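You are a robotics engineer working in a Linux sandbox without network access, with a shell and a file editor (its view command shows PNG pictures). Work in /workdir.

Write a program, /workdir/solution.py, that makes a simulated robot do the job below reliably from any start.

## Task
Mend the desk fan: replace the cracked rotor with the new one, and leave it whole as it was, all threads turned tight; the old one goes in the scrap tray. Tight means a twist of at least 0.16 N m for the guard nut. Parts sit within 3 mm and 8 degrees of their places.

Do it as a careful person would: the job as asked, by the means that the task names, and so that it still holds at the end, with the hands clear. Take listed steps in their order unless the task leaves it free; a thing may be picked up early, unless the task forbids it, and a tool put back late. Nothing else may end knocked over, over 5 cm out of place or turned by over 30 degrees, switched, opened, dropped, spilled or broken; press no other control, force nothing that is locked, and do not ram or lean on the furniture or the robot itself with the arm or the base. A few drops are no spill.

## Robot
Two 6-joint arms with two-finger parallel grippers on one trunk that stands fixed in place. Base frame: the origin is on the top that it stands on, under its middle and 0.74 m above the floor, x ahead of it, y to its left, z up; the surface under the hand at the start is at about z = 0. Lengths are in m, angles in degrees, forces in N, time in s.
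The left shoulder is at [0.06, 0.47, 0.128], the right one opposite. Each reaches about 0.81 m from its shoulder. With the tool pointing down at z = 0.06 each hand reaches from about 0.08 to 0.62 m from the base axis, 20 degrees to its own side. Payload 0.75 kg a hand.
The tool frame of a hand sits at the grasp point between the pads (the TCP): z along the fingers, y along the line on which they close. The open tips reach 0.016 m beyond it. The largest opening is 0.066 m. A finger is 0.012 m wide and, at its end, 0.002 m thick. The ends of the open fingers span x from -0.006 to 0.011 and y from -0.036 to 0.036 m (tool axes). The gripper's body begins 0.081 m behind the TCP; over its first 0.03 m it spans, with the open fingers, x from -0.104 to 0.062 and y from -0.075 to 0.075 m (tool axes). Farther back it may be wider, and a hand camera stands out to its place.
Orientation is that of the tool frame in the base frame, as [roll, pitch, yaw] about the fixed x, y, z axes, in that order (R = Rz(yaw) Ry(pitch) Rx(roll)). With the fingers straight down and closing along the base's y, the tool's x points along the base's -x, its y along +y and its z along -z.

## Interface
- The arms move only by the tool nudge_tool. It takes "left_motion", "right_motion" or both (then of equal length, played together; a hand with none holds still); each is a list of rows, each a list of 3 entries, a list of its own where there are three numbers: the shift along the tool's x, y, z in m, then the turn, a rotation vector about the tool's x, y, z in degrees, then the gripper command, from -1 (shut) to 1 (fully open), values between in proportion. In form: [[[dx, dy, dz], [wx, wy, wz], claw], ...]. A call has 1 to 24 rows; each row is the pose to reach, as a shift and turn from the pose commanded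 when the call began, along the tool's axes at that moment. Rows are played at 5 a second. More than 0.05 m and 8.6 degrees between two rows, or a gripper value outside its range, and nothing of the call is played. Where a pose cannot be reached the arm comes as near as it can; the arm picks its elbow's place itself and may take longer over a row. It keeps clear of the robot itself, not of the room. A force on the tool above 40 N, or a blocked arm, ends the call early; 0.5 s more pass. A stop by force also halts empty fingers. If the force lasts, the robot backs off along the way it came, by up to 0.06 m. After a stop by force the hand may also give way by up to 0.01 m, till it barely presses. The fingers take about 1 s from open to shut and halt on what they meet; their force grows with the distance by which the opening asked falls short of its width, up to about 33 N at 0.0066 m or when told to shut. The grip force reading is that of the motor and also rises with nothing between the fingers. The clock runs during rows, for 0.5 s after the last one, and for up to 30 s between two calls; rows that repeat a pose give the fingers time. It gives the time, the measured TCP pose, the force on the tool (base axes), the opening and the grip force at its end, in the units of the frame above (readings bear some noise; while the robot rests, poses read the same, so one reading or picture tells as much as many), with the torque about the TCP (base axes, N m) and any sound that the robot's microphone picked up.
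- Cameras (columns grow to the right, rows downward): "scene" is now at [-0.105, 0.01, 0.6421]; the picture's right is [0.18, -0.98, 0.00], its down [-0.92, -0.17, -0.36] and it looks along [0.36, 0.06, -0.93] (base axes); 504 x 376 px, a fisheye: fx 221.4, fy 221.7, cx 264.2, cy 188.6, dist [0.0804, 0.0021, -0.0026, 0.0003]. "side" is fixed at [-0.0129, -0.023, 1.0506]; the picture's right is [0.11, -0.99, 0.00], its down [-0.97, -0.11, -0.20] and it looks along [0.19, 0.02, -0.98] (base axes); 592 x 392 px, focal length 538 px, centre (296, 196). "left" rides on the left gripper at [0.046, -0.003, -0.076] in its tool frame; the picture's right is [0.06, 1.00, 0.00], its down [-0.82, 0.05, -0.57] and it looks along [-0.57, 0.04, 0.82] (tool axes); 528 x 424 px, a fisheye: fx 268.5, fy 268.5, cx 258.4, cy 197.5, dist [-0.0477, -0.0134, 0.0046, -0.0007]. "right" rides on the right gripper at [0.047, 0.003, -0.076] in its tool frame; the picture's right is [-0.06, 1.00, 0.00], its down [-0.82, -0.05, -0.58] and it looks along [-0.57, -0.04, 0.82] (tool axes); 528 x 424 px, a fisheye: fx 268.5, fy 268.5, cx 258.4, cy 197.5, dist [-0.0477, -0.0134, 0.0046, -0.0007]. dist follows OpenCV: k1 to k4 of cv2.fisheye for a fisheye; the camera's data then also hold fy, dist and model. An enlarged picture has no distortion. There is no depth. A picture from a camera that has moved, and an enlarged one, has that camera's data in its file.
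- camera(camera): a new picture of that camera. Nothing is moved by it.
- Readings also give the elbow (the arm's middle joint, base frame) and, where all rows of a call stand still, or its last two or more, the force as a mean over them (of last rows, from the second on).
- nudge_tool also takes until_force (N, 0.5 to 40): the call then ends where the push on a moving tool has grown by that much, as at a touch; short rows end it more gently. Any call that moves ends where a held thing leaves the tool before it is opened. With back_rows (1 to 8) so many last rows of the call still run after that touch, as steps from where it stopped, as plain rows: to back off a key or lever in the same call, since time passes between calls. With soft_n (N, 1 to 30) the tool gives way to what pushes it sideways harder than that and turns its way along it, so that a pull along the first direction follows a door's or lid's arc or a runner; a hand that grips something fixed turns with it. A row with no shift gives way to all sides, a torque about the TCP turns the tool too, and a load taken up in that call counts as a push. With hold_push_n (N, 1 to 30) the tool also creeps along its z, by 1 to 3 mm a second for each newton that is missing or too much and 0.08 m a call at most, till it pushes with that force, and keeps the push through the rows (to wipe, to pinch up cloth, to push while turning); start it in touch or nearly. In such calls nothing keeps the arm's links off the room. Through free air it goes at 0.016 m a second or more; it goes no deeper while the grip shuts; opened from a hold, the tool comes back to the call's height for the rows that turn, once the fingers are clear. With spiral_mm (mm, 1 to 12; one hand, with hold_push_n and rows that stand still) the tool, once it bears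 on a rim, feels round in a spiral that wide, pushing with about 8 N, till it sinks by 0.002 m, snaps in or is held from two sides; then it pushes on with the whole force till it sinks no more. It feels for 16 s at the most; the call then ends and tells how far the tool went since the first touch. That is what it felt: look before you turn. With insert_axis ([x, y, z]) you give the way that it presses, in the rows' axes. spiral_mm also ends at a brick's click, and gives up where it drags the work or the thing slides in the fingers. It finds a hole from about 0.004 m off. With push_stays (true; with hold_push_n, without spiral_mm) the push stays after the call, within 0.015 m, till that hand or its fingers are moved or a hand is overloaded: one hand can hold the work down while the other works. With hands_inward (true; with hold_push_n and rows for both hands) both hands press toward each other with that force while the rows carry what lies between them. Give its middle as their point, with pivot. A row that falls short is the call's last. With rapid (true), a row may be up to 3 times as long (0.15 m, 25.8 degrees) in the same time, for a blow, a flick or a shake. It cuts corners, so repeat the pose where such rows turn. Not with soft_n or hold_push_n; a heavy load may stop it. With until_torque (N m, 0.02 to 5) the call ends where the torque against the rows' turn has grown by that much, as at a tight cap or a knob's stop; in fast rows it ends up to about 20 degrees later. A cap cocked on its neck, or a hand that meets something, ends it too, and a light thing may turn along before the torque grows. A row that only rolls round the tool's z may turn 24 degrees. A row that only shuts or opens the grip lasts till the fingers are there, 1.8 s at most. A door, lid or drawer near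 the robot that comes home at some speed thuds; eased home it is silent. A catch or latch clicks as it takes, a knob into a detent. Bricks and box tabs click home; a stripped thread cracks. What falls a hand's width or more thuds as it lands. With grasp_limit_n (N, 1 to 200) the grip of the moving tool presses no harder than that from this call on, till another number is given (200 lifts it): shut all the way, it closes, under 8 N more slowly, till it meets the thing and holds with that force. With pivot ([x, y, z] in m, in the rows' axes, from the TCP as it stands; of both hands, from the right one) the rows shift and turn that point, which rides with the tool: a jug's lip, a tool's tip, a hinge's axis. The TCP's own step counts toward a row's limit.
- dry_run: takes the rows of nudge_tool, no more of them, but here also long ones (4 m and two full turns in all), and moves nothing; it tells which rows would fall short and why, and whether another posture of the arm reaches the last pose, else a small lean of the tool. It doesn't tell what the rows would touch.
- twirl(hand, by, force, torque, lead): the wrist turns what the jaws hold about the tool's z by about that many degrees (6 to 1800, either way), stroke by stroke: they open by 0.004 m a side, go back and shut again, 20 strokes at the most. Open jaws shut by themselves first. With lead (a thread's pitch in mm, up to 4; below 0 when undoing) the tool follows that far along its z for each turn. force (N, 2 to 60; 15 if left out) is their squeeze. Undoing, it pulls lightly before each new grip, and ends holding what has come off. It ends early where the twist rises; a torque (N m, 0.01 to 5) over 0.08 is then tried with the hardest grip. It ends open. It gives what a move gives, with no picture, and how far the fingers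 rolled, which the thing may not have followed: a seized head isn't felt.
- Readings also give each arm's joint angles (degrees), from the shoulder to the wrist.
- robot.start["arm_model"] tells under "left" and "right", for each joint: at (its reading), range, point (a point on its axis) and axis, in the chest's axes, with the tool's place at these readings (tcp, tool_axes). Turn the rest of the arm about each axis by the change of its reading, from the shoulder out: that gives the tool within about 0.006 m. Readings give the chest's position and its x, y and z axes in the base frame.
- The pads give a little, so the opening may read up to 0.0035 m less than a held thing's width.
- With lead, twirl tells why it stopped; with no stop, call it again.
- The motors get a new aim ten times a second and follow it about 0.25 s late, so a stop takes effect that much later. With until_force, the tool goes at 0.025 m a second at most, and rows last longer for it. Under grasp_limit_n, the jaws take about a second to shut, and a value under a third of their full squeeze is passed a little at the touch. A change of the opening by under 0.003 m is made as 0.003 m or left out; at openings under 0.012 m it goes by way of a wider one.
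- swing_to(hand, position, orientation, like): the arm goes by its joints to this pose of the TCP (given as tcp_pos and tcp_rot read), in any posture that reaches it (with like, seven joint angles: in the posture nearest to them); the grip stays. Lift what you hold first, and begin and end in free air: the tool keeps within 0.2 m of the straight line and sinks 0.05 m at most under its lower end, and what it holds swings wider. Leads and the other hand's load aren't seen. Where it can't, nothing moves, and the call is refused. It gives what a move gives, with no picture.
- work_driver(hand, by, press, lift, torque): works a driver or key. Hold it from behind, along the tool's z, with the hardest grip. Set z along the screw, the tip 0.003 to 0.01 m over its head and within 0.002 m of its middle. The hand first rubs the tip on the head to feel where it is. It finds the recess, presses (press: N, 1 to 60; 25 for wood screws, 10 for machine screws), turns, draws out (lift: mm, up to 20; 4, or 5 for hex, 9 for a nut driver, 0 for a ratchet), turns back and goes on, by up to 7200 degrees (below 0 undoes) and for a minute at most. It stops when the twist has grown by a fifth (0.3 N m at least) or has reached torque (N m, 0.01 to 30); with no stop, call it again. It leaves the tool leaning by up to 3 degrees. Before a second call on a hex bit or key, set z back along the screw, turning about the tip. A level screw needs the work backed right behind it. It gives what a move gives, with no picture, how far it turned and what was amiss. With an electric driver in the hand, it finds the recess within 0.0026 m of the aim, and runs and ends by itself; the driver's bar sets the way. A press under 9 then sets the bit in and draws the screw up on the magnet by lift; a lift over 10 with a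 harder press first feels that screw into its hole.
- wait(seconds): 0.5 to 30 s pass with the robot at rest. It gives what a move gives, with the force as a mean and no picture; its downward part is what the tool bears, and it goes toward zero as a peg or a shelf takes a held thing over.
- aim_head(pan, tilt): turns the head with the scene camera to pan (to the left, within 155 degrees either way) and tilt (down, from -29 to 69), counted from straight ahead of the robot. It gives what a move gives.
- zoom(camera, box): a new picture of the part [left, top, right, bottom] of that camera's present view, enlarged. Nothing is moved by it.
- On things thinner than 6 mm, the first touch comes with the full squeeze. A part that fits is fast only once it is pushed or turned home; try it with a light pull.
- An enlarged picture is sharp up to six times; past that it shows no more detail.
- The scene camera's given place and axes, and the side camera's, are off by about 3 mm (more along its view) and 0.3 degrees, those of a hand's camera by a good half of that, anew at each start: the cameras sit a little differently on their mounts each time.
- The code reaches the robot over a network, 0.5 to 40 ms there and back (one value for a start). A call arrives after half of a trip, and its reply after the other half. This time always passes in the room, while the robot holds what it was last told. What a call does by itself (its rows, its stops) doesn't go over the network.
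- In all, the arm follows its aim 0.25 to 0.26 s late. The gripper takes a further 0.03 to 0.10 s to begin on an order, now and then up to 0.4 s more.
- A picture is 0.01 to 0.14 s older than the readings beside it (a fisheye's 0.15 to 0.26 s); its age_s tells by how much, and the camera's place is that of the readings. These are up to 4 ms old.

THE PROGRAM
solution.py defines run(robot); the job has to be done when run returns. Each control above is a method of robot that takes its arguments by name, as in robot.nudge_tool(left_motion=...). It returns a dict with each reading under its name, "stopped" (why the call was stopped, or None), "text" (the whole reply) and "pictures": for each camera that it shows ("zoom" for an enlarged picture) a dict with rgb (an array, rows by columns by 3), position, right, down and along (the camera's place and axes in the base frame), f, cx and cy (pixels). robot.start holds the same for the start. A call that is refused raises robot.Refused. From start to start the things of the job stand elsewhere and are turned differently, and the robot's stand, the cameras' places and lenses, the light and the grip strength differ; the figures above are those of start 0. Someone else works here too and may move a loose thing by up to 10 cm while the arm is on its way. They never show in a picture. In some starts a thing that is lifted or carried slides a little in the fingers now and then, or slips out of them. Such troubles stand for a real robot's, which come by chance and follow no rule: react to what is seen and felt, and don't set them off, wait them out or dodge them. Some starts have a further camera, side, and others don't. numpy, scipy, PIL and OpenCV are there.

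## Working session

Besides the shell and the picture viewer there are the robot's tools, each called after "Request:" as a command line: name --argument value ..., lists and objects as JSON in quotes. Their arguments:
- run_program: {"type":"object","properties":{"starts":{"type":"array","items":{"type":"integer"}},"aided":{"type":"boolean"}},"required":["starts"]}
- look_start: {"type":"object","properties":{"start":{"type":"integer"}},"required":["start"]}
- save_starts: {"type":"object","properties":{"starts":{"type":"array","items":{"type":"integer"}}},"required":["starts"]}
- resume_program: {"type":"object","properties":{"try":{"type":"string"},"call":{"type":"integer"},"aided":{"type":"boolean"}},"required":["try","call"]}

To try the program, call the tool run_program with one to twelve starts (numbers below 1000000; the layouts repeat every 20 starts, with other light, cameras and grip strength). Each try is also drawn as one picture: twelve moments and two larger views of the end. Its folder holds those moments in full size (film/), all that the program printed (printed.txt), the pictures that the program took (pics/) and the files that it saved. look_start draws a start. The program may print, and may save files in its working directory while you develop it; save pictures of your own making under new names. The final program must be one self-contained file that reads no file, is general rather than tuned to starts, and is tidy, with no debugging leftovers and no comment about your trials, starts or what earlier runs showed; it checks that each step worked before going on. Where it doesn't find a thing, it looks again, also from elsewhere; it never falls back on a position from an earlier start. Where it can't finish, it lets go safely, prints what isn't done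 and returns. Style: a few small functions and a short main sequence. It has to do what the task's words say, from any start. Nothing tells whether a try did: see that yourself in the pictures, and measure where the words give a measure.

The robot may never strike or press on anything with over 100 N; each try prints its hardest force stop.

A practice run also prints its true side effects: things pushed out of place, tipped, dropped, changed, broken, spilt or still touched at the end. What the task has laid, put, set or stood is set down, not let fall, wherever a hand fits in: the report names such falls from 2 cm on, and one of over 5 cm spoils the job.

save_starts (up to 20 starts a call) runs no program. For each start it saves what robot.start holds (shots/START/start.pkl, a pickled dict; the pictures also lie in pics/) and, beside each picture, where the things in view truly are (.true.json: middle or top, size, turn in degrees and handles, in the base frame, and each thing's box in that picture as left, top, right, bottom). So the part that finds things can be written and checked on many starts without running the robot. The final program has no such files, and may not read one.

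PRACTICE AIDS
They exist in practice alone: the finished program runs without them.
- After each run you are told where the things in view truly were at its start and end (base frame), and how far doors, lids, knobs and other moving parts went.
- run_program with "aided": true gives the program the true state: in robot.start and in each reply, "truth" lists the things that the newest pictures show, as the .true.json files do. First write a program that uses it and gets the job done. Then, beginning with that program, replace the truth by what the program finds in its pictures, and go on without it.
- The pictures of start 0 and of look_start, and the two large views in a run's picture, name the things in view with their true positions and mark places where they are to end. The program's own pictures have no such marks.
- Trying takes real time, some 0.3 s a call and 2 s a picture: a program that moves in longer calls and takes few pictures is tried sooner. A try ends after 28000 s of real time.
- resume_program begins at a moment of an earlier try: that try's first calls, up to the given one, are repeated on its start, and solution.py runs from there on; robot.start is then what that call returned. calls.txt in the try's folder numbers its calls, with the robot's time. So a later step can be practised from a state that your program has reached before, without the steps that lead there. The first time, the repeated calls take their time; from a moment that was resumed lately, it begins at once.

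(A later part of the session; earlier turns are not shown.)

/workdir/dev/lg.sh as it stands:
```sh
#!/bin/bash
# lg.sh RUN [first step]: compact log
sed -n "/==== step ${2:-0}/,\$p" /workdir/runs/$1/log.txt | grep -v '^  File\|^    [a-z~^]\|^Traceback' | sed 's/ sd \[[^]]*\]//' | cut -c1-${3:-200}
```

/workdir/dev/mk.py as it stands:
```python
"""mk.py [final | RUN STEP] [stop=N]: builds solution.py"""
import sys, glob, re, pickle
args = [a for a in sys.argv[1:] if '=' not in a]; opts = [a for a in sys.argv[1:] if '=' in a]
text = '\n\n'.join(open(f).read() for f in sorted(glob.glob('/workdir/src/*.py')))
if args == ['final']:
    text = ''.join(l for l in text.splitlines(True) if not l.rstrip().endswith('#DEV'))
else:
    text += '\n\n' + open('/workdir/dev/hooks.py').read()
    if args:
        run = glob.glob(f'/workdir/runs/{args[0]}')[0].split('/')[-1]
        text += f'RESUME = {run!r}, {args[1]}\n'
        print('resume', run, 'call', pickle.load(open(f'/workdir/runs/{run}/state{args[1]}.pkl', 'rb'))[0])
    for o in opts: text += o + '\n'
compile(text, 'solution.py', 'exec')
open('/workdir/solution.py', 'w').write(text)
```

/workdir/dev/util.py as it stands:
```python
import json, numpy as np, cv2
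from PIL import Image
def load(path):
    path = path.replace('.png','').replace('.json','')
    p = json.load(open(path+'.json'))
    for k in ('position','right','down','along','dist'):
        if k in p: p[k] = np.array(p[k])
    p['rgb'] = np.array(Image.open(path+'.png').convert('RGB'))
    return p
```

```bash
cd /workdir; dev/lg.sh 044_start4 2>&1 | head -120
```

```text
   4   11 ==== step 0 taking the right nut off
   7   12   fit fan S q 0.84 n 318 d [7.5 -4.5 -3.1 -0.1 0.3 13.9] at [346.5 -36.5 95.9] y-76 t0.3 TRUE [343.0 -41.0 53.0] y-76.0 t0
   9   15   free ahead 0.285
   9   15   spot [141.0 -131.0 0.0] margin 0.011
   9   15   spot [339.0 -368.0 0.0] margin 0.010
  12   22   fit fan r q 0.92 n 228 d [3.3 -11.0 -3.9 -3.1 -1.9 6.1] at [371.4 -134.9 95.1] y-70 t3.6 TRUE [343.0 -41.0 53.0] y-76.0 t0
  12   22   tilt right [-3.5 0.8 0.0]
  14   27   settle 2 [-0.3 -0.0 -0.2 -0.0 0.1 -0.1] bias [0.2 0.4 1.5 0.1 -0.1 -0.1]
  15   27   fit fan r q 0.84 n 131 d [-1.0 0.0 3.1 -0.2 0.1 0.1] at [367.3 -130.5 97.7] y-70 t0.2 TRUE [343.0 -41.0 53.0] y-76.0 t0
  16   29   settle 1 [0.0 1.1 0.8 0.1 -0.0 -0.1] bias [0.2 1.2 2.0 0.2 -0.1 -0.1]
  20   33   fit nut r q 1.00 n 40 d [1.1 2.9 3.7 -0.0 -0.0 -0.0] at [367.7 -129.3 98.0] y-53 t0.0 TRUE [364.0 -129.0 106.0] y-76.0 t0
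  22   37   settle 2 [0.9 -0.2 1.1 0.2 -0.2 -0.1] bias [1.7 1.5 5.2 0.6 -0.5 -0.3]
  24   40   stroke -88 j7 -164.4 twist -0.05 [368.5 -130.9 120.2] 0.0243 [ -6.9 -10.6  -0.1]
  28   45   fit nut r q 1.00 n 41 d [2.5 0.4 0.3 -0.0 0.0 -0.0] at [369.8 -129.3 97.8] y65 t0.0 TRUE [367.0 -129.0 107.0] y11.0 t0
  34   58   settle 5 [-0.3 -1.1 -3.1 -0.4 0.3 -0.0] bias [0.5 0.7 1.8 0.2 -0.1 -0.1]
  36   63   stroke -332.5 j7 -166.3 twist -0.09 [370.1 -130.3 123.4] 0.0241 [-0.5 -1.7  6.5]
  40   69   fit nut r q 1.00 n 44 d [-0.7 0.6 -1.7 -0.0 -0.0 0.0] at [369.1 -129.5 98.4] y64 t0.0 TRUE [366.0 -129.0 108.0] y-17.0 t0
  41   71   settle 1 [-0.6 0.6 0.1 -0.0 0.0 0.1] bias [0.1 1.1 1.9 0.2 -0.1 -0.0]
  43   76   stroke -332.79999999999995 j7 -165.7 twist -0.07 [367.8 -131.9 121.5] 0.0243 [-10.9 -13.4   1.3]
  47   82   fit nut r q 1.00 n 47 d [-0.1 0.9 1.3 -0.0 -0.0 -0.0] at [368.4 -130.4 99.2] y64 t0.0 TRUE [365.0 -130.0 109.0] y-45.0 t0
  48   84   settle 1 [-0.1 -0.5 0.0 -0.0 0.0 0.1] bias [-0.0 0.7 1.9 0.2 -0.1 0.0]
  50   89   stroke -332.79999999999995 j7 -166.0 twist -0.00 [367.8 -132.3 122.2] 0.0243 [-0.8 -1.   9.5]
  54   95   fit nut r q 0.98 n 43 d [-0.8 0.5 1.3 -0.0 -0.0 -0.0] at [367.3 -131.2 100.3] y64 t0.0 TRUE [365.0 -131.0 109.0] y-73.0 t0
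  54   95   settle 0 [-0.0 -0.2 -1.6 -0.3 0.3 0.1] bias [-0.0 0.7 1.9 0.2 -0.1 0.0]
  56  100   stroke -332.5999999999999 j7 -164.9 twist -0.07 [367.0 -132.5 125.5] 0.0245 [ 1.6  2.  -0.5]
  60  105   fit nut r q 1.00 n 46 d [-0.6 1.2 -2.2 0.0 0.0 0.0] at [366.7 -131.4 101.3] y63 t0.0 TRUE [363.0 -131.0 110.0] y-102.0 t0
  63  112   settle 3 [0.4 0.6 -0.8 -0.1 0.1 -0.1] bias [0.9 2.7 3.8 0.4 -0.2 -0.1]
  65  117   stroke -333.1999999999998 j7 -165.6 twist -0.09 [366.0 -133.5 125.1] 0.0245 [-5.2 -7.1  4.3]
  69  123   fit nut r q 0.96 n 48 d [-0.2 -0.0 -0.4 -0.0 -0.0 0.0] at [366.0 -132.7 102.1] y63 t0.0 TRUE [363.0 -132.0 111.0] y-130.0 t0
  71  127   settle 2 [0.7 0.6 -0.3 0.0 -0.1 -0.0] bias [0.5 1.6 3.5 0.3 -0.2 -0.1]
  73  132   stroke -333.0999999999999 j7 -165.7 twist -0.04 [364.2 -136.9 125.6] 0.0247 [ -8.3 -11.7   2.4]
  76  135   fit fan r q 0.48 n 98 d [13.0 5.6 1.4 0.7 -0.0 14.0] at [377.2 -131.3 99.1] y-56 t0.5 TRUE [349.0 -55.0 65.0] y-87.0 t13
  76  135   fit fan r q 0.38 n 125 d [3.4 0.9 0.6 2.6 -2.7 10.3] at [365.4 -134.9 125.2] y-60 t9.8 TRUE [349.0 -55.0 65.0] y-87.0 t13
  76  135   behind standing 0.48 hanging 0.38
  77  135     true [('k fan', [0.349, -0.055, 0.066], -87.0, 13), ('d nut', [0.362, -0.133, 0.139], -156.0, 13)]
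  80  146   fit nut r q 0.87 n 31 d [-3.1 -1.3 -1.4 -0.0 0.0 -0.0] at [336.9 -367.9 44.5] y20 t0.3 TRUE [336.0 -364.0 53.0] y13.0 t50
  81  148   settle 1 [0.2 -1.6 -3.0 -0.3 0.3 -0.1] bias [0.6 0.5 1.4 0.1 -0.0 -0.2]
  82  149     sink [3.8] [341.1 -366.3 47.1] [-1.2  0.7  5.1]
  83  150     sink [5.0] [339.9 -366.7 42.1] [-2.2  0.1  4. ]
  84  150     sink [3.8] [338.4 -367.2 38.3] [0.8 0.9 6.2]
  85  151     sink [4.0] [339.4 -366.8 34.3] [0.5 1.5 5.9]
  86  152     sink [2.7] [339.8 -366.9 31.6] [1.  1.9 6.2]
  87  153     sink [3.8] [340.0 -366.8 27.8] [-0.3  0.  11.4]
  88  154     sink [1.4] [341.9 -366.6 26.4] [-0.3  0.2 17.6]
  89  155     sink [0.2] [342.9 -366.0 26.2] [-2.9 -1.1 24.6]
  89  155   down [0.3 0.7 2.4 -0.0 1.1 0.1] [-2.9 -1.1 24.6]
  95  160     true [('k fan', [0.343, -0.18, 0.053], -158.0, 0), ('d nut', [0.348, -0.363, 0.008], 11.0, 0)]
  99  165   fit nut S q 1.00 n 48 d [12.2 9.9 0.3 -0.0 0.0 -0.0] at [351.2 -358.1 0.3] y20 t0.0 TRUE [348.0 -363.0 8.0] y11.0 t0
  99  165 ==== step 1 taking the left nut off
 102  166   fit fan S q 0.08 n 281 d [28.6 -17.4 -1.1 -0.1 0.9 -30.2] at [375.0 -54.0 97.9] y-106 t0.9 TRUE [343.0 -180.0 53.0] y-158.0 t0
 103  166   fit fan S q 0.82 n 280 d [10.4 -5.4 -2.1 -0.3 0.2 -68.0] at [346.4 -175.4 96.9] y-158 t0.3 TRUE [343.0 -180.0 53.0] y-158.0 t0
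 105  170   free ahead 0.285
 105  170   spot [123.0 -146.0 0.0] margin 0.010
 105  170   spot [192.0 1.0 0.0] margin 0.012
 109  179   fit fan l q 0.87 n 149 d [-5.2 -7.8 2.6 -1.8 0.8 0.3] at [424.7 -149.6 101.6] y-158 t2.0 TRUE [343.0 -180.0 53.0] y-158.0 t0
 109  179   tilt left [-1.6 -1.1 0.0]
 111  184   settle 2 [-0.8 -0.0 1.4 -0.0 -0.1 -0.2] bias [1.1 -0.6 11.0 -0.9 -0.7 -0.0]
 112  184   fit fan l q 0.82 n 155 d [0.0 0.0 0.4 0.1 -0.0 0.1] at [425.7 -147.4 101.6] y-158 t0.1 TRUE [343.0 -180.0 53.0] y-158.0 t0
 113  186   settle 1 [-0.8 -0.7 1.2 -0.0 0.1 -0.1] bias [0.6 -1.1 11.0 -0.9 -0.6 -0.1]
 117  190   fit nut l q 0.98 n 44 d [-2.4 -2.1 1.3 -0.0 0.0 -0.0] at [423.9 -148.8 101.4] y-156 t0.0 TRUE [426.0 -146.0 107.0] y-158.0 t0
 123  204   settle 5 [-5.3 -0.4 -2.9 0.2 0.0 0.0] bias [-7.0 -7.0 -3.0 -0.0 0.6 -1.0]
 123  204 TROUBLE taking the left nut off the left hand is blocked
 139  223   fit fan S q 0.84 n 280 d [-12.3 -5.9 -2.5 -0.0 0.3 -0.4] at [334.1 -181.4 96.5] y-158 t0.3 TRUE [330.0 -185.0 53.0] y-159.0 t0
 141  225   free ahead 0.273
 141  225   spot [192.0 -5.0 0.0] margin 0.011
 141  225   spot [336.0 67.0 0.0] margin 0.011
 145  233   fit fan l q 0.86 n 151 d [-4.6 -5.7 2.0 -0.3 -0.1 0.1] at [413.2 -154.1 101.0] y-158 t0.3 TRUE [330.0 -185.0 53.0] y-159.0 t0
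 145  233   tilt left [-1.7 -1.4 0.0]
 147  239   settle 2 [0.2 -0.8 0.4 -0.3 -0.2 0.0] bias [0.2 -1.9 9.7 -1.0 -0.5 -0.0]
 148  239   fit fan l q 0.82 n 158 d [0.1 -0.0 0.8 0.5 0.2 0.5] at [413.2 -153.8 101.8] y-158 t0.6 TRUE [330.0 -185.0 53.0] y-159.0 t0
 149  241   settle 1 [-0.7 0.4 1.3 -0.1 0.3 -0.1] bias [-0.2 -1.6 10.6 -1.0 -0.3 -0.1]
 153  244   fit nut l q 1.00 n 46 d [-3.6 -0.9 1.4 -0.0 0.0 -0.0] at [410.2 -155.3 101.8] y-158 t0.0 TRUE [412.0 -153.0 107.0] y-158.0 t0
 159  258   settle 5 [-3.8 -0.3 -2.5 0.2 0.1 0.0] bias [-7.0 -7.0 -1.7 -0.2 0.6 -0.7]
 160  260 TROUBLE taking the left nut off the left fingers hold 0.0000 m, not 0.0246 m
 178  282   fit fan S q 0.85 n 280 d [-15.2 -9.1 -2.4 -0.1 0.3 -2.3] at [319.0 -190.5 96.6] y-161 t0.3 TRUE [315.0 -194.0 53.0] y-161.0 t0
 180  284   free ahead 0.426
 180  284   spot [93.0 -167.0 0.0] margin 0.011
 180  284   spot [192.0 1.0 0.0] margin 0.012
 184  293   fit fan l q 0.91 n 140 d [-4.8 -4.9 3.0 0.5 0.2 0.5] at [399.1 -165.8 102.0] y-160 t0.5 TRUE [315.0 -194.0 53.0] y-161.0 t0
 184  293   tilt left [-1.7 -0.9 0.0]
 189  305   settle 5 [-0.6 0.2 -0.3 0.1 -0.1 0.3] bias [-0.1 -0.9 7.9 -0.6 -0.4 0.1]
 190  305   fit fan l q 0.82 n 154 d [-0.3 -0.1 -0.3 -0.0 -0.0 -0.0] at [399.1 -166.4 101.7] y-160 t0.0 TRUE [315.0 -194.0 53.0] y-161.0 t0
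 191  307   settle 1 [-0.8 -1.3 -0.9 0.0 0.3 -0.2] bias [-0.7 -1.8 7.3 -0.6 -0.2 -0.1]
 195  311   fit nut l q 0.96 n 46 d [-1.7 -3.0 1.4 -0.0 -0.0 -0.0] at [398.0 -167.7 101.5] y-159 t0.0 TRUE [400.0 -165.0 107.0] y-161.0 t0
 201  324   settle 5 [-4.0 0.2 -3.0 0.3 0.1 0.0] bias [-7.0 -4.6 -3.0 0.3 0.9 -0.7]
 202  326 TROUBLE taking the left nut off the left fingers hold 0.0000 m, not 0.0246 m
 219  347   fit fan S q 0.86 n 280 d [-15.1 -3.3 -2.5 -0.0 0.3 1.0] at [303.8 -193.8 96.5] y-160 t0.3 TRUE [299.0 -198.0 53.0] y-160.0 t0
 221  350   free ahead 0.414
 221  350   spot [78.0 -176.0 0.0] margin 0.012
 221  350   spot [192.0 4.0 0.0] margin 0.012
 225  358   fit fan l q 0.81 n 151 d [-4.3 -5.6 2.8 -0.2 -0.0 0.3] at [384.0 -168.2 101.8] y-159 t0.2 TRUE [299.0 -198.0 53.0] y-160.0 t0
 225  358   tilt left [-1.7 -1.1 0.0]
 228  366   settle 3 [0.6 -0.4 0.7 -0.1 -0.1 0.0] bias [1.1 -1.2 9.4 -0.9 -0.4 -0.0]
 229  366   fit fan l q 0.79 n 158 d [-0.7 0.2 -0.0 0.2 0.1 0.3] at [383.3 -167.8 101.8] y-159 t0.3 TRUE [299.0 -198.0 53.0] y-160.0 t0
 230  368   settle 1 [0.0 -0.0 -0.1 0.0 0.1 0.1] bias [1.1 -1.2 9.4 -0.9 -0.3 0.1]
 234  372   fit nut l q 0.91 n 46 d [-0.9 -2.3 0.1 -0.0 0.0 -0.0] at [382.5 -170.2 101.6] y-160 t0.0 TRUE [384.0 -167.0 107.0] y-160.0 t0
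 240  385   settle 5 [-2.9 -0.8 -2.3 -0.2 0.1 -0.1] bias [-7.0 -5.6 -3.0 0.0 0.7 -0.8]
 241  387 TROUBLE taking the left nut off the left fingers hold 0.0000 m, not 0.0246 m
 259  408   fit fan S q 0.85 n 280 d [-15.1 -8.3 -2.1 -0.0 0.3 -2.7] at [288.7 -202.1 96.9] y-162 t0.3 TRUE [285.0 -206.0 53.0] y-163.0 t0
 261  411   free ahead 0.438
 261  411   spot [192.0 1.0 0.0] margin 0.010
 261  411   spot [339.0 70.0 0.0] margin 0.012
 265  419   fit fan l q 0.80 n 149 d [-4.3 -4.7 3.1 0.4 0.1 0.4] at [370.3 -179.7 102.1] y-162 t0.4 TRUE [285.0 -206.0 53.0] y-163.0 t0
 265  419   tilt left [-1.7 -0.7 0.0]
 270  431   settle 5 [-1.8 0.1 0.3 0.2 0.1 0.1] bias [0.7 -0.7 11.0 -1.0 -0.5 0.0]
 271  431   fit fan l q 0.79 n 155 d [-0.2 -0.4 -0.2 -0.2 -0.0 0.1] at [370.2 -180.5 102.0] y-162 t0.2 TRUE [285.0 -206.0 53.0] y-163.0 t0
 272  434   settle 1 [-0.2 0.5 -2.8 0.2 0.3 -0.3] bias [0.5 -0.3 9.0 -0.9 -0.3 -0.2]
 276  437   fit nut l q 1.00 n 40 d [-3.2 0.2 -2.2 -0.0 0.0 0.0] at [367.8 -181.3 101.6] y-161 t0.0 TRUE [370.0 -179.0 107.0] y-162.0 t0
 282  451   settle 5 [-4.3 -0.3 -2.6 0.3 0.1 -0.1] bias [-7.0 -4.8 -3.0 0.4 0.7 -0.7]
 282  451 TROUBLE taking the left nut off the left hand is blocked
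```

View /workdir/runs/044_start4/fits/0076_fan.jpg

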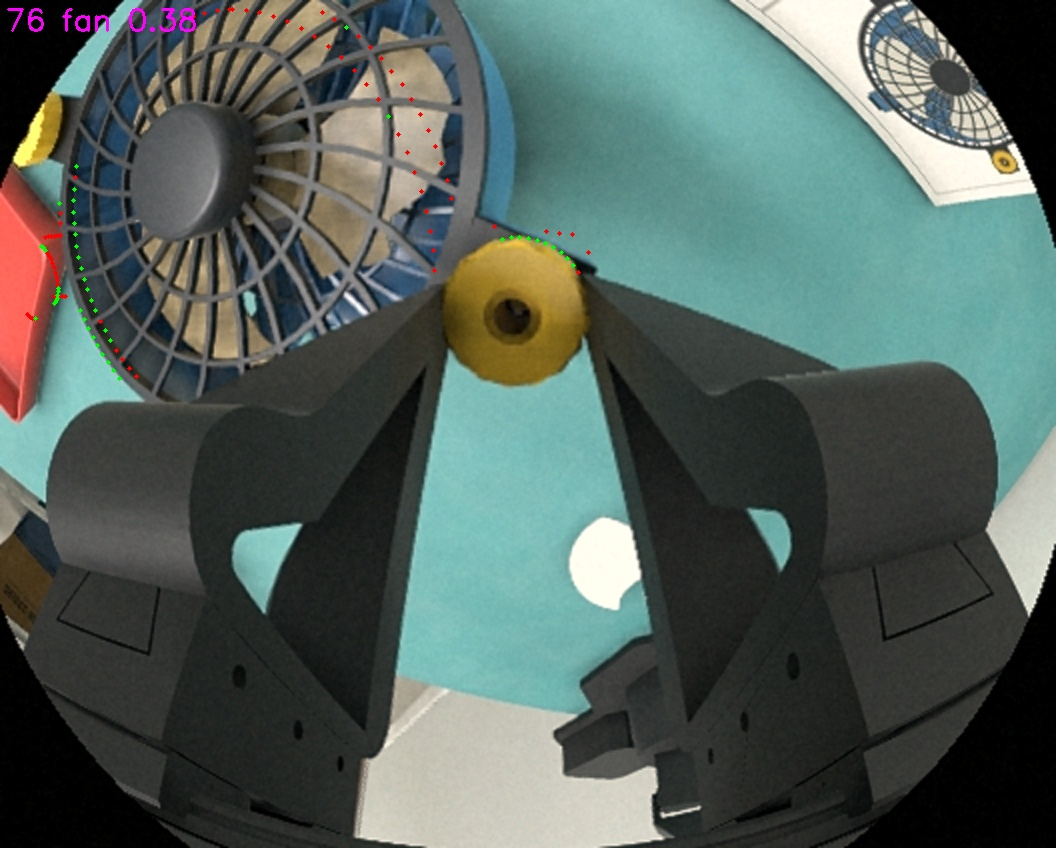

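```bash
cd /workdir && dev/lg.sh 044_start10 2>&1 | sed -n '1,200p' | cut -c1-210 | grep -v sink | sed -n '45,130p'
```

```text
 103  186   settle 2 [-0.4 0.2 0.1 -0.1 0.0 -0.0] bias [0.6 0.1 4.1 0.4 -0.2 -0.1]
 107  190   fit nut r q 1.00 n 48 d [-0.0 0.5 -2.6 0.0 -0.0 0.0] at [332.1 -24.3 103.8] y126 t0.0 TRUE [332.0 -26.0 112.0] y-180.0 t0
 108  192   settle 1 [0.6 0.7 0.8 0.0 -0.1 0.1] bias [1.0 0.6 4.7 0.4 -0.3 -0.1]
 110  196   stroke -280 j7 -165.7 twist -0.03 [333.6 -25.7 125.6] 0.0246 [ 6.2 10.3 10.3]
 113  199   fit fan r q 0.83 n 105 d [-0.2 3.3 -0.7 0.9 -0.3 -0.5] at [333.4 -22.4 103.2] y-86 t0.9 TRUE [327.0 64.0 53.0] y-87.0 t0
 113  199   fit fan r q 0.44 n 95 d [-0.6 4.2 -0.1 4.9 -3.7 -10.1] at [332.5 -21.0 135.9] y-96 t8.1 TRUE [327.0 64.0 53.0] y-87.0 t0
 113  199   behind standing 0.83 hanging 0.44
 114  199     true [('k fan', [0.327, 0.064, 0.053], -87.0, 0), ('d nut', [0.332, -0.025, 0.145], 99.0, 2)]
 117  209   fit nut r q 1.00 n 25 d [0.2 -0.7 1.2 0.0 0.0 -0.0] at [164.8 -96.8 48.7] y74 t0.4 TRUE [162.0 -96.0 57.0] y-53.0 t2
 118  211   settle 1 [-0.5 0.3 -3.2 0.0 0.3 -0.2] bias [0.7 0.8 2.5 0.4 -0.1 -0.2]
 127  220   down [0.3 -0.8 -0.9 -0.9 0.1 0.2] [-0.6  2.6 21.4]
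 134  227     true [('k fan', [0.327, 0.064, 0.053], -87.0, 0), ('d nut', [0.163, -0.095, 0.008], -53.0, 0)]
 139  235   fit nut S q 0.96 n 48 d [-4.1 1.3 1.4 -0.0 0.0 -0.0] at [160.9 -93.7 1.4] y74 t0.0 TRUE [163.0 -95.0 8.0] y-53.0 t0
 139  235 ==== step 1 taking the left nut off
 142  236   fit fan S q 0.84 n 281 d [1.1 -0.3 -1.6 0.1 0.4 -0.3] at [327.9 64.1 97.4] y-87 t0.4 TRUE [327.0 64.0 53.0] y-87.0 t0
 144  239   free ahead 0.288
 144  239   spot [84.0 172.0 0.0] margin 0.010
 144  239   spot [351.0 496.0 0.0] margin 0.010
 148  246   fit fan l q 0.83 n 138 d [1.6 -8.2 -1.6 -0.1 -4.3 -3.5] at [324.4 145.7 97.4] y-90 t4.3 TRUE [327.0 64.0 53.0] y-87.0 t0
 148  246   tilt left [3.1 -2.9 0.0]
 150  252   settle 2 [0.3 -0.1 -0.1 0.0 -0.2 0.1] bias [1.2 -0.6 2.4 -0.3 -0.2 0.2]
 151  252   fit fan l q 0.77 n 121 d [0.1 -1.3 1.4 -0.0 0.5 -0.2] at [319.1 144.7 98.8] y-90 t0.5 TRUE [327.0 64.0 53.0] y-87.0 t0
 152  254   settle 1 [-0.1 0.1 -0.9 0.1 0.1 -0.0] bias [1.1 -0.5 1.8 -0.2 -0.2 0.2]
 156  257   fit nut l q 1.00 n 48 d [-0.3 -0.5 1.4 0.0 0.0 -0.0] at [318.8 144.7 98.8] y-156 t0.0 TRUE [322.0 154.0 106.0] y-87.0 t0
 160  266   settle 4 [0.9 0.1 0.7 -0.1 -0.1 0.0] bias [1.6 -2.4 3.0 -0.4 -0.4 0.2]
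 162  268   stroke -88 j7 -165.7 twist -0.01 [319.6 144.7 120.8] 0.0246 [-4.7  8.1  1.8]
 166  274   fit nut l q 0.98 n 46 d [-0.2 0.1 1.7 0.0 -0.0 -0.0] at [319.4 144.7 99.8] y-40 t0.0 TRUE [321.0 154.0 107.0] y2.0 t0
 168  279   settle 2 [0.3 0.6 0.9 0.0 -0.1 0.0] bias [0.7 -1.1 2.6 -0.3 -0.2 0.1]
 170  284   stroke -332.3 j7 -165.5 twist -0.06 [318.6 146.1 122.0] 0.0246 [-0.1 -0.6  9.8]
 174  290   fit nut l q 0.98 n 45 d [-0.2 -1.5 1.9 0.0 -0.0 -0.0] at [318.6 144.5 101.1] y-41 t0.0 TRUE [320.0 155.0 108.0] y-26.0 t0
 175  292   settle 1 [0.1 0.0 -0.4 0.2 0.0 0.0] bias [0.8 -1.0 2.3 -0.1 -0.2 0.2]
 177  297   stroke -332.8 j7 -165.4 twist -0.09 [316.3 147.6 123.9] 0.0244 [-8.5 10.5  3.9]
 181  302   fit nut l q 0.96 n 48 d [-0.4 -0.1 1.7 0.0 -0.0 -0.0] at [316.4 146.1 101.6] y-40 t0.0 TRUE [318.0 156.0 109.0] y-52.0 t0
 182  305   settle 1 [-0.5 0.7 0.1 -0.0 -0.0 -0.2] bias [0.5 -0.5 2.4 -0.2 -0.2 0.0]
 184  310   stroke -332.9000000000001 j7 -166.4 twist -0.04 [315.4 147.3 123.4] 0.024 [-1.9  4.5  4.2]
 188  316   fit nut l q 0.98 n 43 d [0.6 0.1 2.7 -0.0 0.0 -0.0] at [315.5 147.1 102.7] y-40 t0.0 TRUE [317.0 156.0 109.0] y-79.0 t0
 189  318   settle 1 [0.7 -0.5 0.6 -0.1 0.0 0.0] bias [1.0 -0.9 2.8 -0.2 -0.2 0.1]
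 191  323   stroke -332.60000000000014 j7 -165.6 twist -0.09 [311.0 149.8 124.0] 0.0244 [-1.2 -2.1 12.3]
 195  328   fit nut l q 1.00 n 43 d [-1.3 -0.2 2.1 -0.0 -0.0 -0.0] at [311.1 148.3 103.5] y-40 t0.0 TRUE [313.0 157.0 110.0] y-108.0 t0
 197  333   settle 2 [0.1 0.2 1.3 0.0 -0.1 -0.1] bias [0.2 -0.4 2.4 -0.2 -0.1 -0.0]
 199  338   stroke -332.7000000000003 j7 -166.2 twist -0.03 [307.2 151.2 124.3] 0.0244 [-1.1 -1.  10.6]
 203  344   fit nut l q 1.00 n 43 d [-1.0 -1.1 2.6 0.0 -0.0 -0.0] at [307.7 148.8 104.2] y-41 t0.0 TRUE [309.0 158.0 111.0] y-137.0 t0
 204  346   settle 1 [0.3 -0.5 -0.8 -0.0 -0.1 0.0] bias [0.4 -0.7 1.8 -0.2 -0.2 -0.0]
 206  351   stroke -333.0000000000002 j7 -165.9 twist -0.10 [304.2 151.4 126.5] 0.0244 [-5.7  7.3  7. ]
 209  354   fit fan l q 0.63 n 106 d [1.9 4.7 7.8 -4.4 -2.3 23.0] at [306.1 156.1 106.6] y-68 t4.9 TRUE [346.0 90.0 63.0] y-61.0 t11
 209  354   fit fan l q 0.77 n 91 d [7.1 2.7 -1.3 0.3 -1.6 20.2] at [311.1 153.5 124.9] y-70 t10.5 TRUE [346.0 90.0 63.0] y-61.0 t11
 209  354   behind standing 0.63 hanging 0.77
 210  354     true [('k fan', [0.346, 0.09, 0.063], -61.0, 11), ('d nut', [0.307, 0.157, 0.139], -168.0, 11)]
 211  358 TROUBLE taking the left nut off the nut is still on its thread
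 224  376   fit fan S q 0.76 n 283 d [24.5 19.2 -2.4 0.3 0.2 22.7] at [352.3 83.3 96.6] y-64 t0.4 TRUE [351.0 82.0 53.0] y-61.0 t0
 226  379   free ahead 0.291
 226  379   spot [81.0 172.0 0.0] margin 0.010
 226  379   spot [351.0 499.0 0.0] margin 0.012
 230  387   fit fan l q 0.76 n 118 d [-8.8 -10.9 6.1 2.1 1.8 -0.8] at [304.2 153.3 105.1] y-65 t2.8 TRUE [351.0 82.0 53.0] y-61.0 t0
 230  387   tilt left [3.1 -0.1 0.0]
 231  390   settle 1 [0.4 0.2 0.2 -0.1 -0.0 0.0] bias [0.6 -0.6 1.9 -0.2 -0.2 0.0]
 232  390   fit fan l q 0.65 n 133 d [0.1 -0.5 -0.9 -0.1 -0.4 -0.3] at [306.4 150.3 104.4] y-65 t0.4 TRUE [351.0 82.0 53.0] y-61.0 t0
 233  392   settle 1 [-0.8 0.3 0.1 0.0 0.0 -0.0] bias [0.0 -0.4 2.0 -0.2 -0.1 0.0]
 237  397   fit nut l q 1.00 n 46 d [0.3 1.2 -3.4 -0.0 -0.0 0.0] at [307.1 151.5 104.3] y12 t0.0 TRUE [308.0 161.0 112.0] y-168.0 t0
 238  399   settle 1 [0.6 -0.1 1.2 -0.1 0.1 0.2] bias [0.5 -0.4 2.8 -0.3 -0.1 0.2]
 240  403   stroke -280 j7 -165.7 twist -0.04 [302.1 153.1 125.8] 0.0246 [-9.  10.8  1.8]
 243  406   fit fan l q 0.94 n 89 d [-3.9 -5.1 -2.6 0.2 -0.1 10.4] at [298.2 148.0 101.8] y-55 t0.5 TRUE [356.0 88.0 53.0] y-54.0 t0
 243  406   fit fan l q 0.51 n 86 d [-1.8 -7.7 -2.5 1.1 1.2 5.2] at [301.6 146.1 130.0] y-60 t12.0 TRUE [356.0 88.0 53.0] y-54.0 t0
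 243  406   behind standing 0.94 hanging 0.51
 244  406     true [('k fan', [0.356, 0.088, 0.053], -54.0, 0), ('d nut', [0.307, 0.16, 0.14], 111.0, 1)]
 248  418   fit nut l q 1.00 n 29 d [-2.6 -0.1 0.8 0.0 0.0 -0.0] at [348.6 500.0 48.1] y6 t0.2 TRUE [349.0 497.0 56.0] y6.0 t2
 249  421   settle 1 [0.0 0.7 -2.9 0.3 -0.1 -0.1] bias [0.5 0.1 0.8 -0.0 -0.1 0.1]
 258  429   down [-3.1 -1.0 -2.6 -0.4 1.9 0.3] [ 0.4  1.3 24.6]
 264  435     true [('k fan', [0.356, 0.088, 0.053], -54.0, 0), ('d nut', [0.348, 0.496, 0.008], 5.0, 0)]
 268  440   fit nut S q 1.00 n 48 d [-1.4 -2.5 0.6 0.0 -0.0 -0.0] at [349.6 496.5 0.6] y6 t0.0 TRUE [348.0 496.0 8.0] y5.0 t0
```

```bash
cd /workdir && cat dev/e_drift.py dev/sum.py dev/x_roll.py dev/off.py; python3 dev/e_drift.py 044_start10 | head -80
```

```text
exec(open('/workdir/dev/off.py').read())
for run in sys.argv[1:]:
    t=tape(run); last=None; print(run)
    L={}
    for l in open(f'runs/{run}/log.txt'):
        if 'stroke' in l or '====' in l: L[int(l.split()[0])]=l.strip()[9:90]
    for n in sorted(t):
        f=true(t,n,'desk fan')
        if f:
            s=np.r_[np.array(f[0]['centre'][:2])*1000,f[0]['yaw']]
            if last is None or np.abs(s-last).max()>1.5 :
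                print(n,t[n][0],f1(s),f[0]['tilt'],L.get(n,'')); last=s; continue
        if n in L and '===' in L[n]: print(n,L[n])
"""sum.py RUNPREFIX: key numbers of each try"""
import sys, glob, re
for d in sorted(glob.glob(f'/workdir/runs/{sys.argv[1]}*'), key=lambda d: (d.split('_')[0], int(d.split('start')[1]))):
    L = open(d + '/log.txt').read().split('\n'); out = []; low = []; tw = []
    for i, l in enumerate(L):
        if 'heard: pop' in l: out.append('pop@' + L[i + 1].split()[3])
        if 'heard: snap' in l: out.append('snap@' + L[i + 1].split()[3])
        elif 'heard' in l and 'pop' not in l: out.append('HEARD ' + l.split()[0] + l.split('heard')[1][:40])
        if 'tighten' in l: tw.append(l.split('twist ')[1].split()[0].replace('0.', '.'))
        if '  undone' in l: out.append('undone %.0f [%s]' % (float(l.split()[-1]), ' '.join(tw))); tw = []
        if 'TROUBLE' in l: out.append('\n    ' + l.strip()[:150] + '\n   ')
        if 'passed its limit' in l: out.append('FORCE@' + l.split()[0])
        m = re.search(r'fit (.*) (\w) q ([\d.]+) n (\d+)', l)
        if m and float(m[3]) < .65: low.append(f'{l.split()[0]}:{m[1][-5:]}{m[2]}{m[3][1:]}')
    print(d.split('/')[-1], ' '.join(out)); 
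    if len(sys.argv) > 2: print('    low', ' '.join(low))
def remove_nut(bench, x):
    hand = bench.right if x > 0 else bench.left
    bench.free_spot(hand, NUT_ROOM)
    lug = reach_nut(bench, hand, x)
    hand.spread(NUT.width + 0.02)
    nut = hand.at[:3, 3] - UP * NUT.grip
    hand.follow([hand.raised(hand.aim, 1.5)])
    A, b = [], []
    for a in (142, 70, 0, -70, -142, -38):
        hand.roll(a - hand.wound)
        T = hand.measure(NUT, pose(nut) @ spin(bearing(hand.at[:, 0])), 0.008)
        A.append(np.c_[np.eye(2), hand.at[:2, :2]]); b.append(T[:2, 3] * 1000)
    s = np.linalg.lstsq(np.vstack(A), np.hstack(b), rcond=None)[0]
    s2 = np.linalg.lstsq(np.vstack([A[0], A[-1]]), np.hstack([b[0], b[-1]]), rcond=None)[0]
    log('AXIS', hand.side, f1(s[2:]), 'two', f1(s2[2:]), 'res', f1(np.vstack(A) @ s - np.hstack(b)), 'cam', f1(hand.camera_error * 1000), 'reach %.2f' % hand.reach(hand.at))
    hand.release()
    if x < 0: raise SystemExit
STEPS = tuple((n, remove_nut, *d) if i < 2 else (n, f, *d) for i, (n, f, *d) in enumerate(STEPS))
import sys, pickle, glob, re, json, time, os; sys.path.insert(0,'/workdir/dev')
for f in sorted(glob.glob('/workdir/src/*.py')) + ['/workdir/dev/hooks.py']: exec(compile(open(f).read(), f, 'exec'))
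from util import load; from draw import *
def start(i): return pickle.load(open(f'/workdir/shots/{i}/start.pkl','rb'))
def things(i): return json.load(open(glob.glob(f'/workdir/shots/{i}/pics/*scene.true.json')[0]))['things']
def tape(run):
    f = open(glob.glob(f'/workdir/runs/{run}/tape.pkl')[0], 'rb'); out = {0: ('start', {}, pickle.load(f))}
    while True:
        try: n, name, kw, r = pickle.load(f)
        except EOFError: return out
        out[n] = name, kw, r
def pic(t, n): return list(unpacked(t[n][2])['pictures'].values())[0]
def true(t, n, name): return [x for x in t[n][2].get('truth', []) if x['name'] == name and 'centre' in x]
044_start10
0 start [324.0 72.0 -89.0] 0 
75 nudge_tool [324.0 58.0 -92.0] 12 
78 nudge_tool [326.0 65.0 -86.0] 1 
139 ==== step 1 taking the left nut off
162 nudge_tool [328.0 64.0 -85.0] 0   stroke -88 j7 -165.7 twist -0.01 [319.6 144.7 120.8] 0.0246 [-4.7  8.1  1.8]
177 nudge_tool [332.0 67.0 -81.0] 0   stroke -332.8 j7 -165.4 twist -0.09 [316.3 147.6 123.9] 0.0244 [-8.5 10.5  3.9]
191 nudge_tool [342.0 72.0 -71.0] 0   stroke -332.60000000000014 j7 -165.6 twist -0.09 [311.0 149.8 124.0] 0.0244 [-1
199 nudge_tool [347.0 76.0 -65.0] 0   stroke -332.7000000000003 j7 -166.2 twist -0.03 [307.2 151.2 124.3] 0.0244 [-1.
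206 nudge_tool [352.0 81.0 -60.0] 0   stroke -333.0000000000002 j7 -165.9 twist -0.10 [304.2 151.4 126.5] 0.0244 [-5.
207 nudge_tool [351.0 83.0 -60.0] 4 
208 nudge_tool [346.0 90.0 -61.0] 11 
211 nudge_tool [351.0 81.0 -61.0] 1 
240 nudge_tool [356.0 88.0 -54.0] 0   stroke -280 j7 -165.7 twist -0.04 [302.1 153.1 125.8] 0.0246 [-9.  10.8  1.8]
```

```bash
cd /workdir && grep -n "THREAD =" src/5_steps.py; grep -n "PITCH, THREAD" src/5_steps.py; python3 dev/mk.py && tail -3 solution.py && cp -r src bak/src045 && df -h /workdir | tail -1 && du -sh runs
```

```text
3:PITCH, THREAD = 0.001, 2180  # of the studs: m a turn, and degrees from free to tight
3:PITCH, THREAD = 0.001, 2180  # of the studs: m a turn, and degrees from free to tight
    except Exception:
        import traceback; log(traceback.format_exc()); print('CRASH', TAPE.n, traceback.format_exc().strip().split('\n')[-1][:200])
        for c in ('scene', 'left', 'right'): TAPE.camera(camera=c)
/dev/vda        252G  4.4G   77G   6% /
2.7G	runs
```

Request:
run_program --starts '[3,4,9,10,11,12,13,14]' --aided true

```text
start 3: the program ran to its end; ended at 980 s after 618 calls; force stops 0; side effects: none; picture: runs/045_start3/film.png
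truly, at the start (base frame, m): desk fan middle [0.201, -0.033, 0.053], turned -74.0 degrees; fan guard middle [0.201, -0.033, 0.104], turned -74.0 degrees; new rotor middle [0.147, -0.27, 0.014], turned -13.0 degrees; guard nut middle [0.177, 0.054, 0.106], turned -74.0 degrees; guard nut middle [0.226, -0.119, 0.106], turned -74.0 degrees; cracked rotor middle [0.2, -0.035, 0.078], turned -74.0 degrees; scrap tray top [0.199, 0.239, 0.004], turned -123.0 degrees; leaflet middle [0.51, 0.028, 0.133], turned -97.0 degrees; scrap tray middle [0.199, 0.239, 0.015], turned -123.0 degrees
truly, at the end (base frame, m): desk fan middle [0.238, -0.042, 0.053], turned -101.0 degrees; fan guard middle [0.238, -0.041, 0.104], turned -101.0 degrees; new rotor middle [0.238, -0.044, 0.078], turned -25.0 degrees; guard nut middle [0.254, 0.047, 0.107], turned 78.0 degrees; guard nut middle [0.221, -0.13, 0.107], turned 41.0 degrees; cracked rotor middle [0.199, 0.238, 0.018], turned 0.0 degrees; scrap tray top [0.2, 0.237, 0.004], turned -123.0 degrees; scrap tray middle [0.2, 0.237, 0.015], turned -123.0 degrees
The fan is mended.

start 4: the program ran to its end; ended at 1015 s after 644 calls; force stops 0; side effects: none; picture: runs/045_start4/film.png
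truly, at the start (base frame, m): desk fan middle [0.343, -0.041, 0.053], turned -76.0 degrees; fan guard middle [0.343, -0.041, 0.104], turned -76.0 degrees; new rotor middle [0.203, -0.321, 0.014], turned -124.0 degrees; guard nut middle [0.322, 0.046, 0.106], turned -76.0 degrees; guard nut middle [0.364, -0.129, 0.106], turned -76.0 degrees; cracked rotor middle [0.342, -0.043, 0.078], turned -76.0 degrees; scrap tray top [0.194, 0.219, 0.004], turned -109.0 degrees; scrap tray middle [0.194, 0.219, 0.015], turned -109.0 degrees; leaflet middle [0.587, -0.12, 0.133], turned -93.0 degrees
truly, at the end (base frame, m): desk fan middle [0.353, -0.046, 0.053], turned -82.0 degrees; fan guard middle [0.353, -0.046, 0.104], turned -82.0 degrees; new rotor middle [0.351, -0.047, 0.078], turned -121.0 degrees; guard nut middle [0.341, 0.043, 0.107], turned 44.0 degrees; guard nut middle [0.366, -0.135, 0.106], turned 55.0 degrees; cracked rotor middle [0.196, 0.216, 0.018], turned -105.0 degrees; scrap tray top [0.194, 0.219, 0.004], turned -109.0 degrees; scrap tray middle [0.194, 0.219, 0.015], turned -109.0 degrees; leaflet middle [0.587, -0.12, 0.133], turned -93.0 degrees
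The fan is mended.

start 9: the program ran to its end; ended at 1006 s after 631 calls; force stops 0; side effects: none; picture: runs/045_start9/film.png
truly, at the start (base frame, m): desk fan middle [0.308, -0.007, 0.053], turned -62.0 degrees; fan guard middle [0.308, -0.007, 0.104], turned -62.0 degrees; new rotor middle [0.284, -0.256, 0.014], turned -79.0 degrees; guard nut middle [0.265, 0.072, 0.106], turned -62.0 degrees; guard nut middle [0.35, -0.087, 0.106], turned -62.0 degrees; cracked rotor middle [0.307, -0.01, 0.078], turned -62.0 degrees; scrap tray top [0.227, 0.279, 0.004], turned -98.0 degrees; scrap tray middle [0.227, 0.279, 0.015], turned -98.0 degrees; leaflet middle [0.586, 0.089, 0.133], turned -96.0 degrees
truly, at the end (base frame, m): desk fan middle [0.318, -0.011, 0.053], turned -59.0 degrees; fan guard middle [0.319, -0.012, 0.104], turned -59.0 degrees; new rotor middle [0.318, -0.014, 0.078], turned -69.0 degrees; guard nut middle [0.272, 0.066, 0.107], turned 65.0 degrees; guard nut middle [0.365, -0.088, 0.107], turned 64.0 degrees; cracked rotor middle [0.225, 0.286, 0.018], turned -138.0 degrees; scrap tray top [0.228, 0.278, 0.004], turned -98.0 degrees; scrap tray middle [0.228, 0.278, 0.015], turned -98.0 degrees
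The fan is mended.

start 10: the program ran to its end; ended at 1498 s after 991 calls; force stops 0; side effects: none; picture: runs/045_start10/film.png
truly, at the start (base frame, m): desk fan middle [0.324, 0.072, 0.053], turned -89.0 degrees; fan guard middle [0.324, 0.072, 0.104], turned -89.0 degrees; new rotor middle [0.262, -0.215, 0.014], turned -103.0 degrees; guard nut middle [0.323, 0.162, 0.106], turned -89.0 degrees; guard nut middle [0.326, -0.018, 0.106], turned -89.0 degrees; cracked rotor middle [0.323, 0.07, 0.078], turned -89.0 degrees; scrap tray top [0.272, 0.305, 0.004], turned -85.0 degrees; scrap tray middle [0.272, 0.305, 0.015], turned -85.0 degrees; leaflet middle [0.554, 0.089, 0.133], turned -87.0 degrees
truly, at the end (base frame, m): desk fan middle [0.35, 0.089, 0.053], turned -60.0 degrees; fan guard middle [0.35, 0.088, 0.104], turned -60.0 degrees; new rotor middle [0.348, 0.087, 0.078], turned -93.0 degrees; guard nut middle [0.35, 0.495, 0.008], turned -33.0 degrees; guard nut middle [0.181, -0.06, 0.008], turned -94.0 degrees; cracked rotor middle [0.27, 0.306, 0.018], turned -116.0 degrees; scrap tray top [0.273, 0.304, 0.004], turned -85.0 degrees; scrap tray middle [0.273, 0.304, 0.015], turned -85.0 degrees; leaflet middle [0.554, 0.089, 0.133], turned -87.0 degrees
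Trouble in fitting the guard: the guard stands on its studs
Trouble in doing up the right nut: the nut does not go on
Trouble in doing up the right nut: the nut does not go on
Trouble in doing up the right nut: the nut does not go on
Trouble in doing up the right nut: the nut does not go on
Trouble in doing up the right nut: the nut does not go on
Not done: doing up the right nut, doing up the left nut

start 11: the program ran to its end; ended at 1026 s after 628 calls; force stops 0; side effects: none; picture: runs/045_start11/film.png
truly, at the start (base frame, m): desk fan middle [0.236, -0.013, 0.053], turned -46.0 degrees; fan guard middle [0.236, -0.013, 0.104], turned -46.0 degrees; new rotor middle [0.419, -0.299, 0.014], turned -150.0 degrees; guard nut middle [0.173, 0.052, 0.106], turned -46.0 degrees; guard nut middle [0.298, -0.078, 0.106], turned -46.0 degrees; cracked rotor middle [0.236, -0.015, 0.078], turned -46.0 degrees; scrap tray top [0.163, 0.232, 0.004], turned -88.0 degrees; leaflet middle [0.535, 0.104, 0.133], turned -97.0 degrees; scrap tray middle [0.163, 0.232, 0.015], turned -88.0 degrees
truly, at the end (base frame, m): desk fan middle [0.23, -0.005, 0.053], turned -40.0 degrees; fan guard middle [0.23, -0.006, 0.104], turned -40.0 degrees; new rotor middle [0.228, -0.007, 0.078], turned -101.0 degrees; guard nut middle [0.161, 0.052, 0.107], turned 95.0 degrees; guard nut middle [0.299, -0.063, 0.106], turned 75.0 degrees; cracked rotor middle [0.162, 0.234, 0.018], turned -152.0 degrees; scrap tray top [0.163, 0.231, 0.004], turned -88.0 degrees; scrap tray middle [0.163, 0.231, 0.015], turned -88.0 degrees; leaflet middle [0.535, 0.104, 0.133], turned -97.0 degrees
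The fan is mended.

start 12: the program ran to its end; ended at 1167 s after 735 calls; force stops 0; side effects: none; picture: runs/045_start12/film.png
truly, at the start (base frame, m): desk fan middle [0.282, -0.047, 0.053], turned -74.0 degrees; fan guard middle [0.282, -0.047, 0.104], turned -74.0 degrees; new rotor middle [0.276, -0.275, 0.014], turned 128.0 degrees; guard nut middle [0.257, 0.039, 0.106], turned -74.0 degrees; guard nut middle [0.307, -0.133, 0.106], turned -74.0 degrees; cracked rotor middle [0.281, -0.049, 0.078], turned -74.0 degrees; scrap tray top [0.193, 0.225, 0.004], turned -80.0 degrees; leaflet middle [0.52, 0.004, 0.133], turned -91.0 degrees; scrap tray middle [0.193, 0.225, 0.015], turned -80.0 degrees
truly, at the end (base frame, m): desk fan middle [0.282, -0.021, 0.053], turned -60.0 degrees; fan guard middle [0.282, -0.021, 0.104], turned -61.0 degrees; new rotor middle [0.282, -0.019, 0.078], turned 135.0 degrees; guard nut middle [0.238, 0.057, 0.107], turned 46.0 degrees; guard nut middle [0.327, -0.099, 0.106], turned 50.0 degrees; cracked rotor middle [0.193, 0.223, 0.018], turned -110.0 degrees; scrap tray top [0.194, 0.223, 0.004], turned -80.0 degrees; scrap tray middle [0.194, 0.223, 0.015], turned -80.0 degrees
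Trouble in fitting the guard: the guard stands on its studs
Trouble in doing up the right nut: the nut is not where it was
The fan is mended.

start 13: the program ran to its end; ended at 986 s after 616 calls; force stops 0; side effects: none; picture: runs/045_start13/film.png
truly, at the start (base frame, m): desk fan middle [0.315, -0.054, 0.053], turned -105.0 degrees; fan guard middle [0.315, -0.054, 0.104], turned -105.0 degrees; new rotor middle [0.146, -0.257, 0.014], turned -1.0 degrees; guard nut middle [0.338, 0.033, 0.106], turned -105.0 degrees; guard nut middle [0.292, -0.141, 0.106], turned -105.0 degrees; cracked rotor middle [0.313, -0.056, 0.078], turned -105.0 degrees; scrap tray top [0.29, 0.213, 0.004], turned -99.0 degrees; scrap tray middle [0.29, 0.213, 0.015], turned -99.0 degrees; leaflet middle [0.562, -0.047, 0.133], turned -90.0 degrees
truly, at the end (base frame, m): desk fan middle [0.309, -0.068, 0.053], turned -112.0 degrees; fan guard middle [0.309, -0.069, 0.104], turned -111.0 degrees; new rotor middle [0.31, -0.07, 0.078], turned -17.0 degrees; guard nut middle [0.342, 0.015, 0.107], turned 17.0 degrees; guard nut middle [0.276, -0.152, 0.106], turned 28.0 degrees; cracked rotor middle [0.299, 0.21, 0.018], turned -41.0 degrees; scrap tray top [0.291, 0.212, 0.004], turned -99.0 degrees; scrap tray middle [0.291, 0.212, 0.015], turned -99.0 degrees
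The fan is mended.

start 14: the program ran to its end; ended at 1053 s after 657 calls; force stops 0; side effects: none; picture: runs/045_start14/film.png
truly, at the start (base frame, m): desk fan middle [0.367, 0.022, 0.053], turned -110.0 degrees; fan guard middle [0.367, 0.022, 0.104], turned -110.0 degrees; new rotor middle [0.346, -0.275, 0.014], turned -13.0 degrees; guard nut middle [0.398, 0.106, 0.106], turned -110.0 degrees; guard nut middle [0.337, -0.063, 0.106], turned -110.0 degrees; cracked rotor middle [0.365, 0.02, 0.078], turned -110.0 degrees; scrap tray top [0.347, 0.262, 0.004], turned -91.0 degrees; scrap tray middle [0.347, 0.262, 0.015], turned -91.0 degrees; leaflet middle [0.622, 0.042, 0.133], turned -90.0 degrees
truly, at the end (base frame, m): desk fan middle [0.392, 0.04, 0.053], turned -91.0 degrees; fan guard middle [0.393, 0.041, 0.104], turned -91.0 degrees; new rotor middle [0.394, 0.04, 0.078], turned 17.0 degrees; guard nut middle [0.393, 0.13, 0.107], turned 30.0 degrees; guard nut middle [0.391, -0.05, 0.107], turned 98.0 degrees; cracked rotor middle [0.348, 0.259, 0.018], turned -31.0 degrees; scrap tray top [0.347, 0.262, 0.004], turned -91.0 degrees; scrap tray middle [0.347, 0.262, 0.015], turned -91.0 degrees
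Trouble in doing up the left nut: the nut is not where it was
The fan is mended.
```

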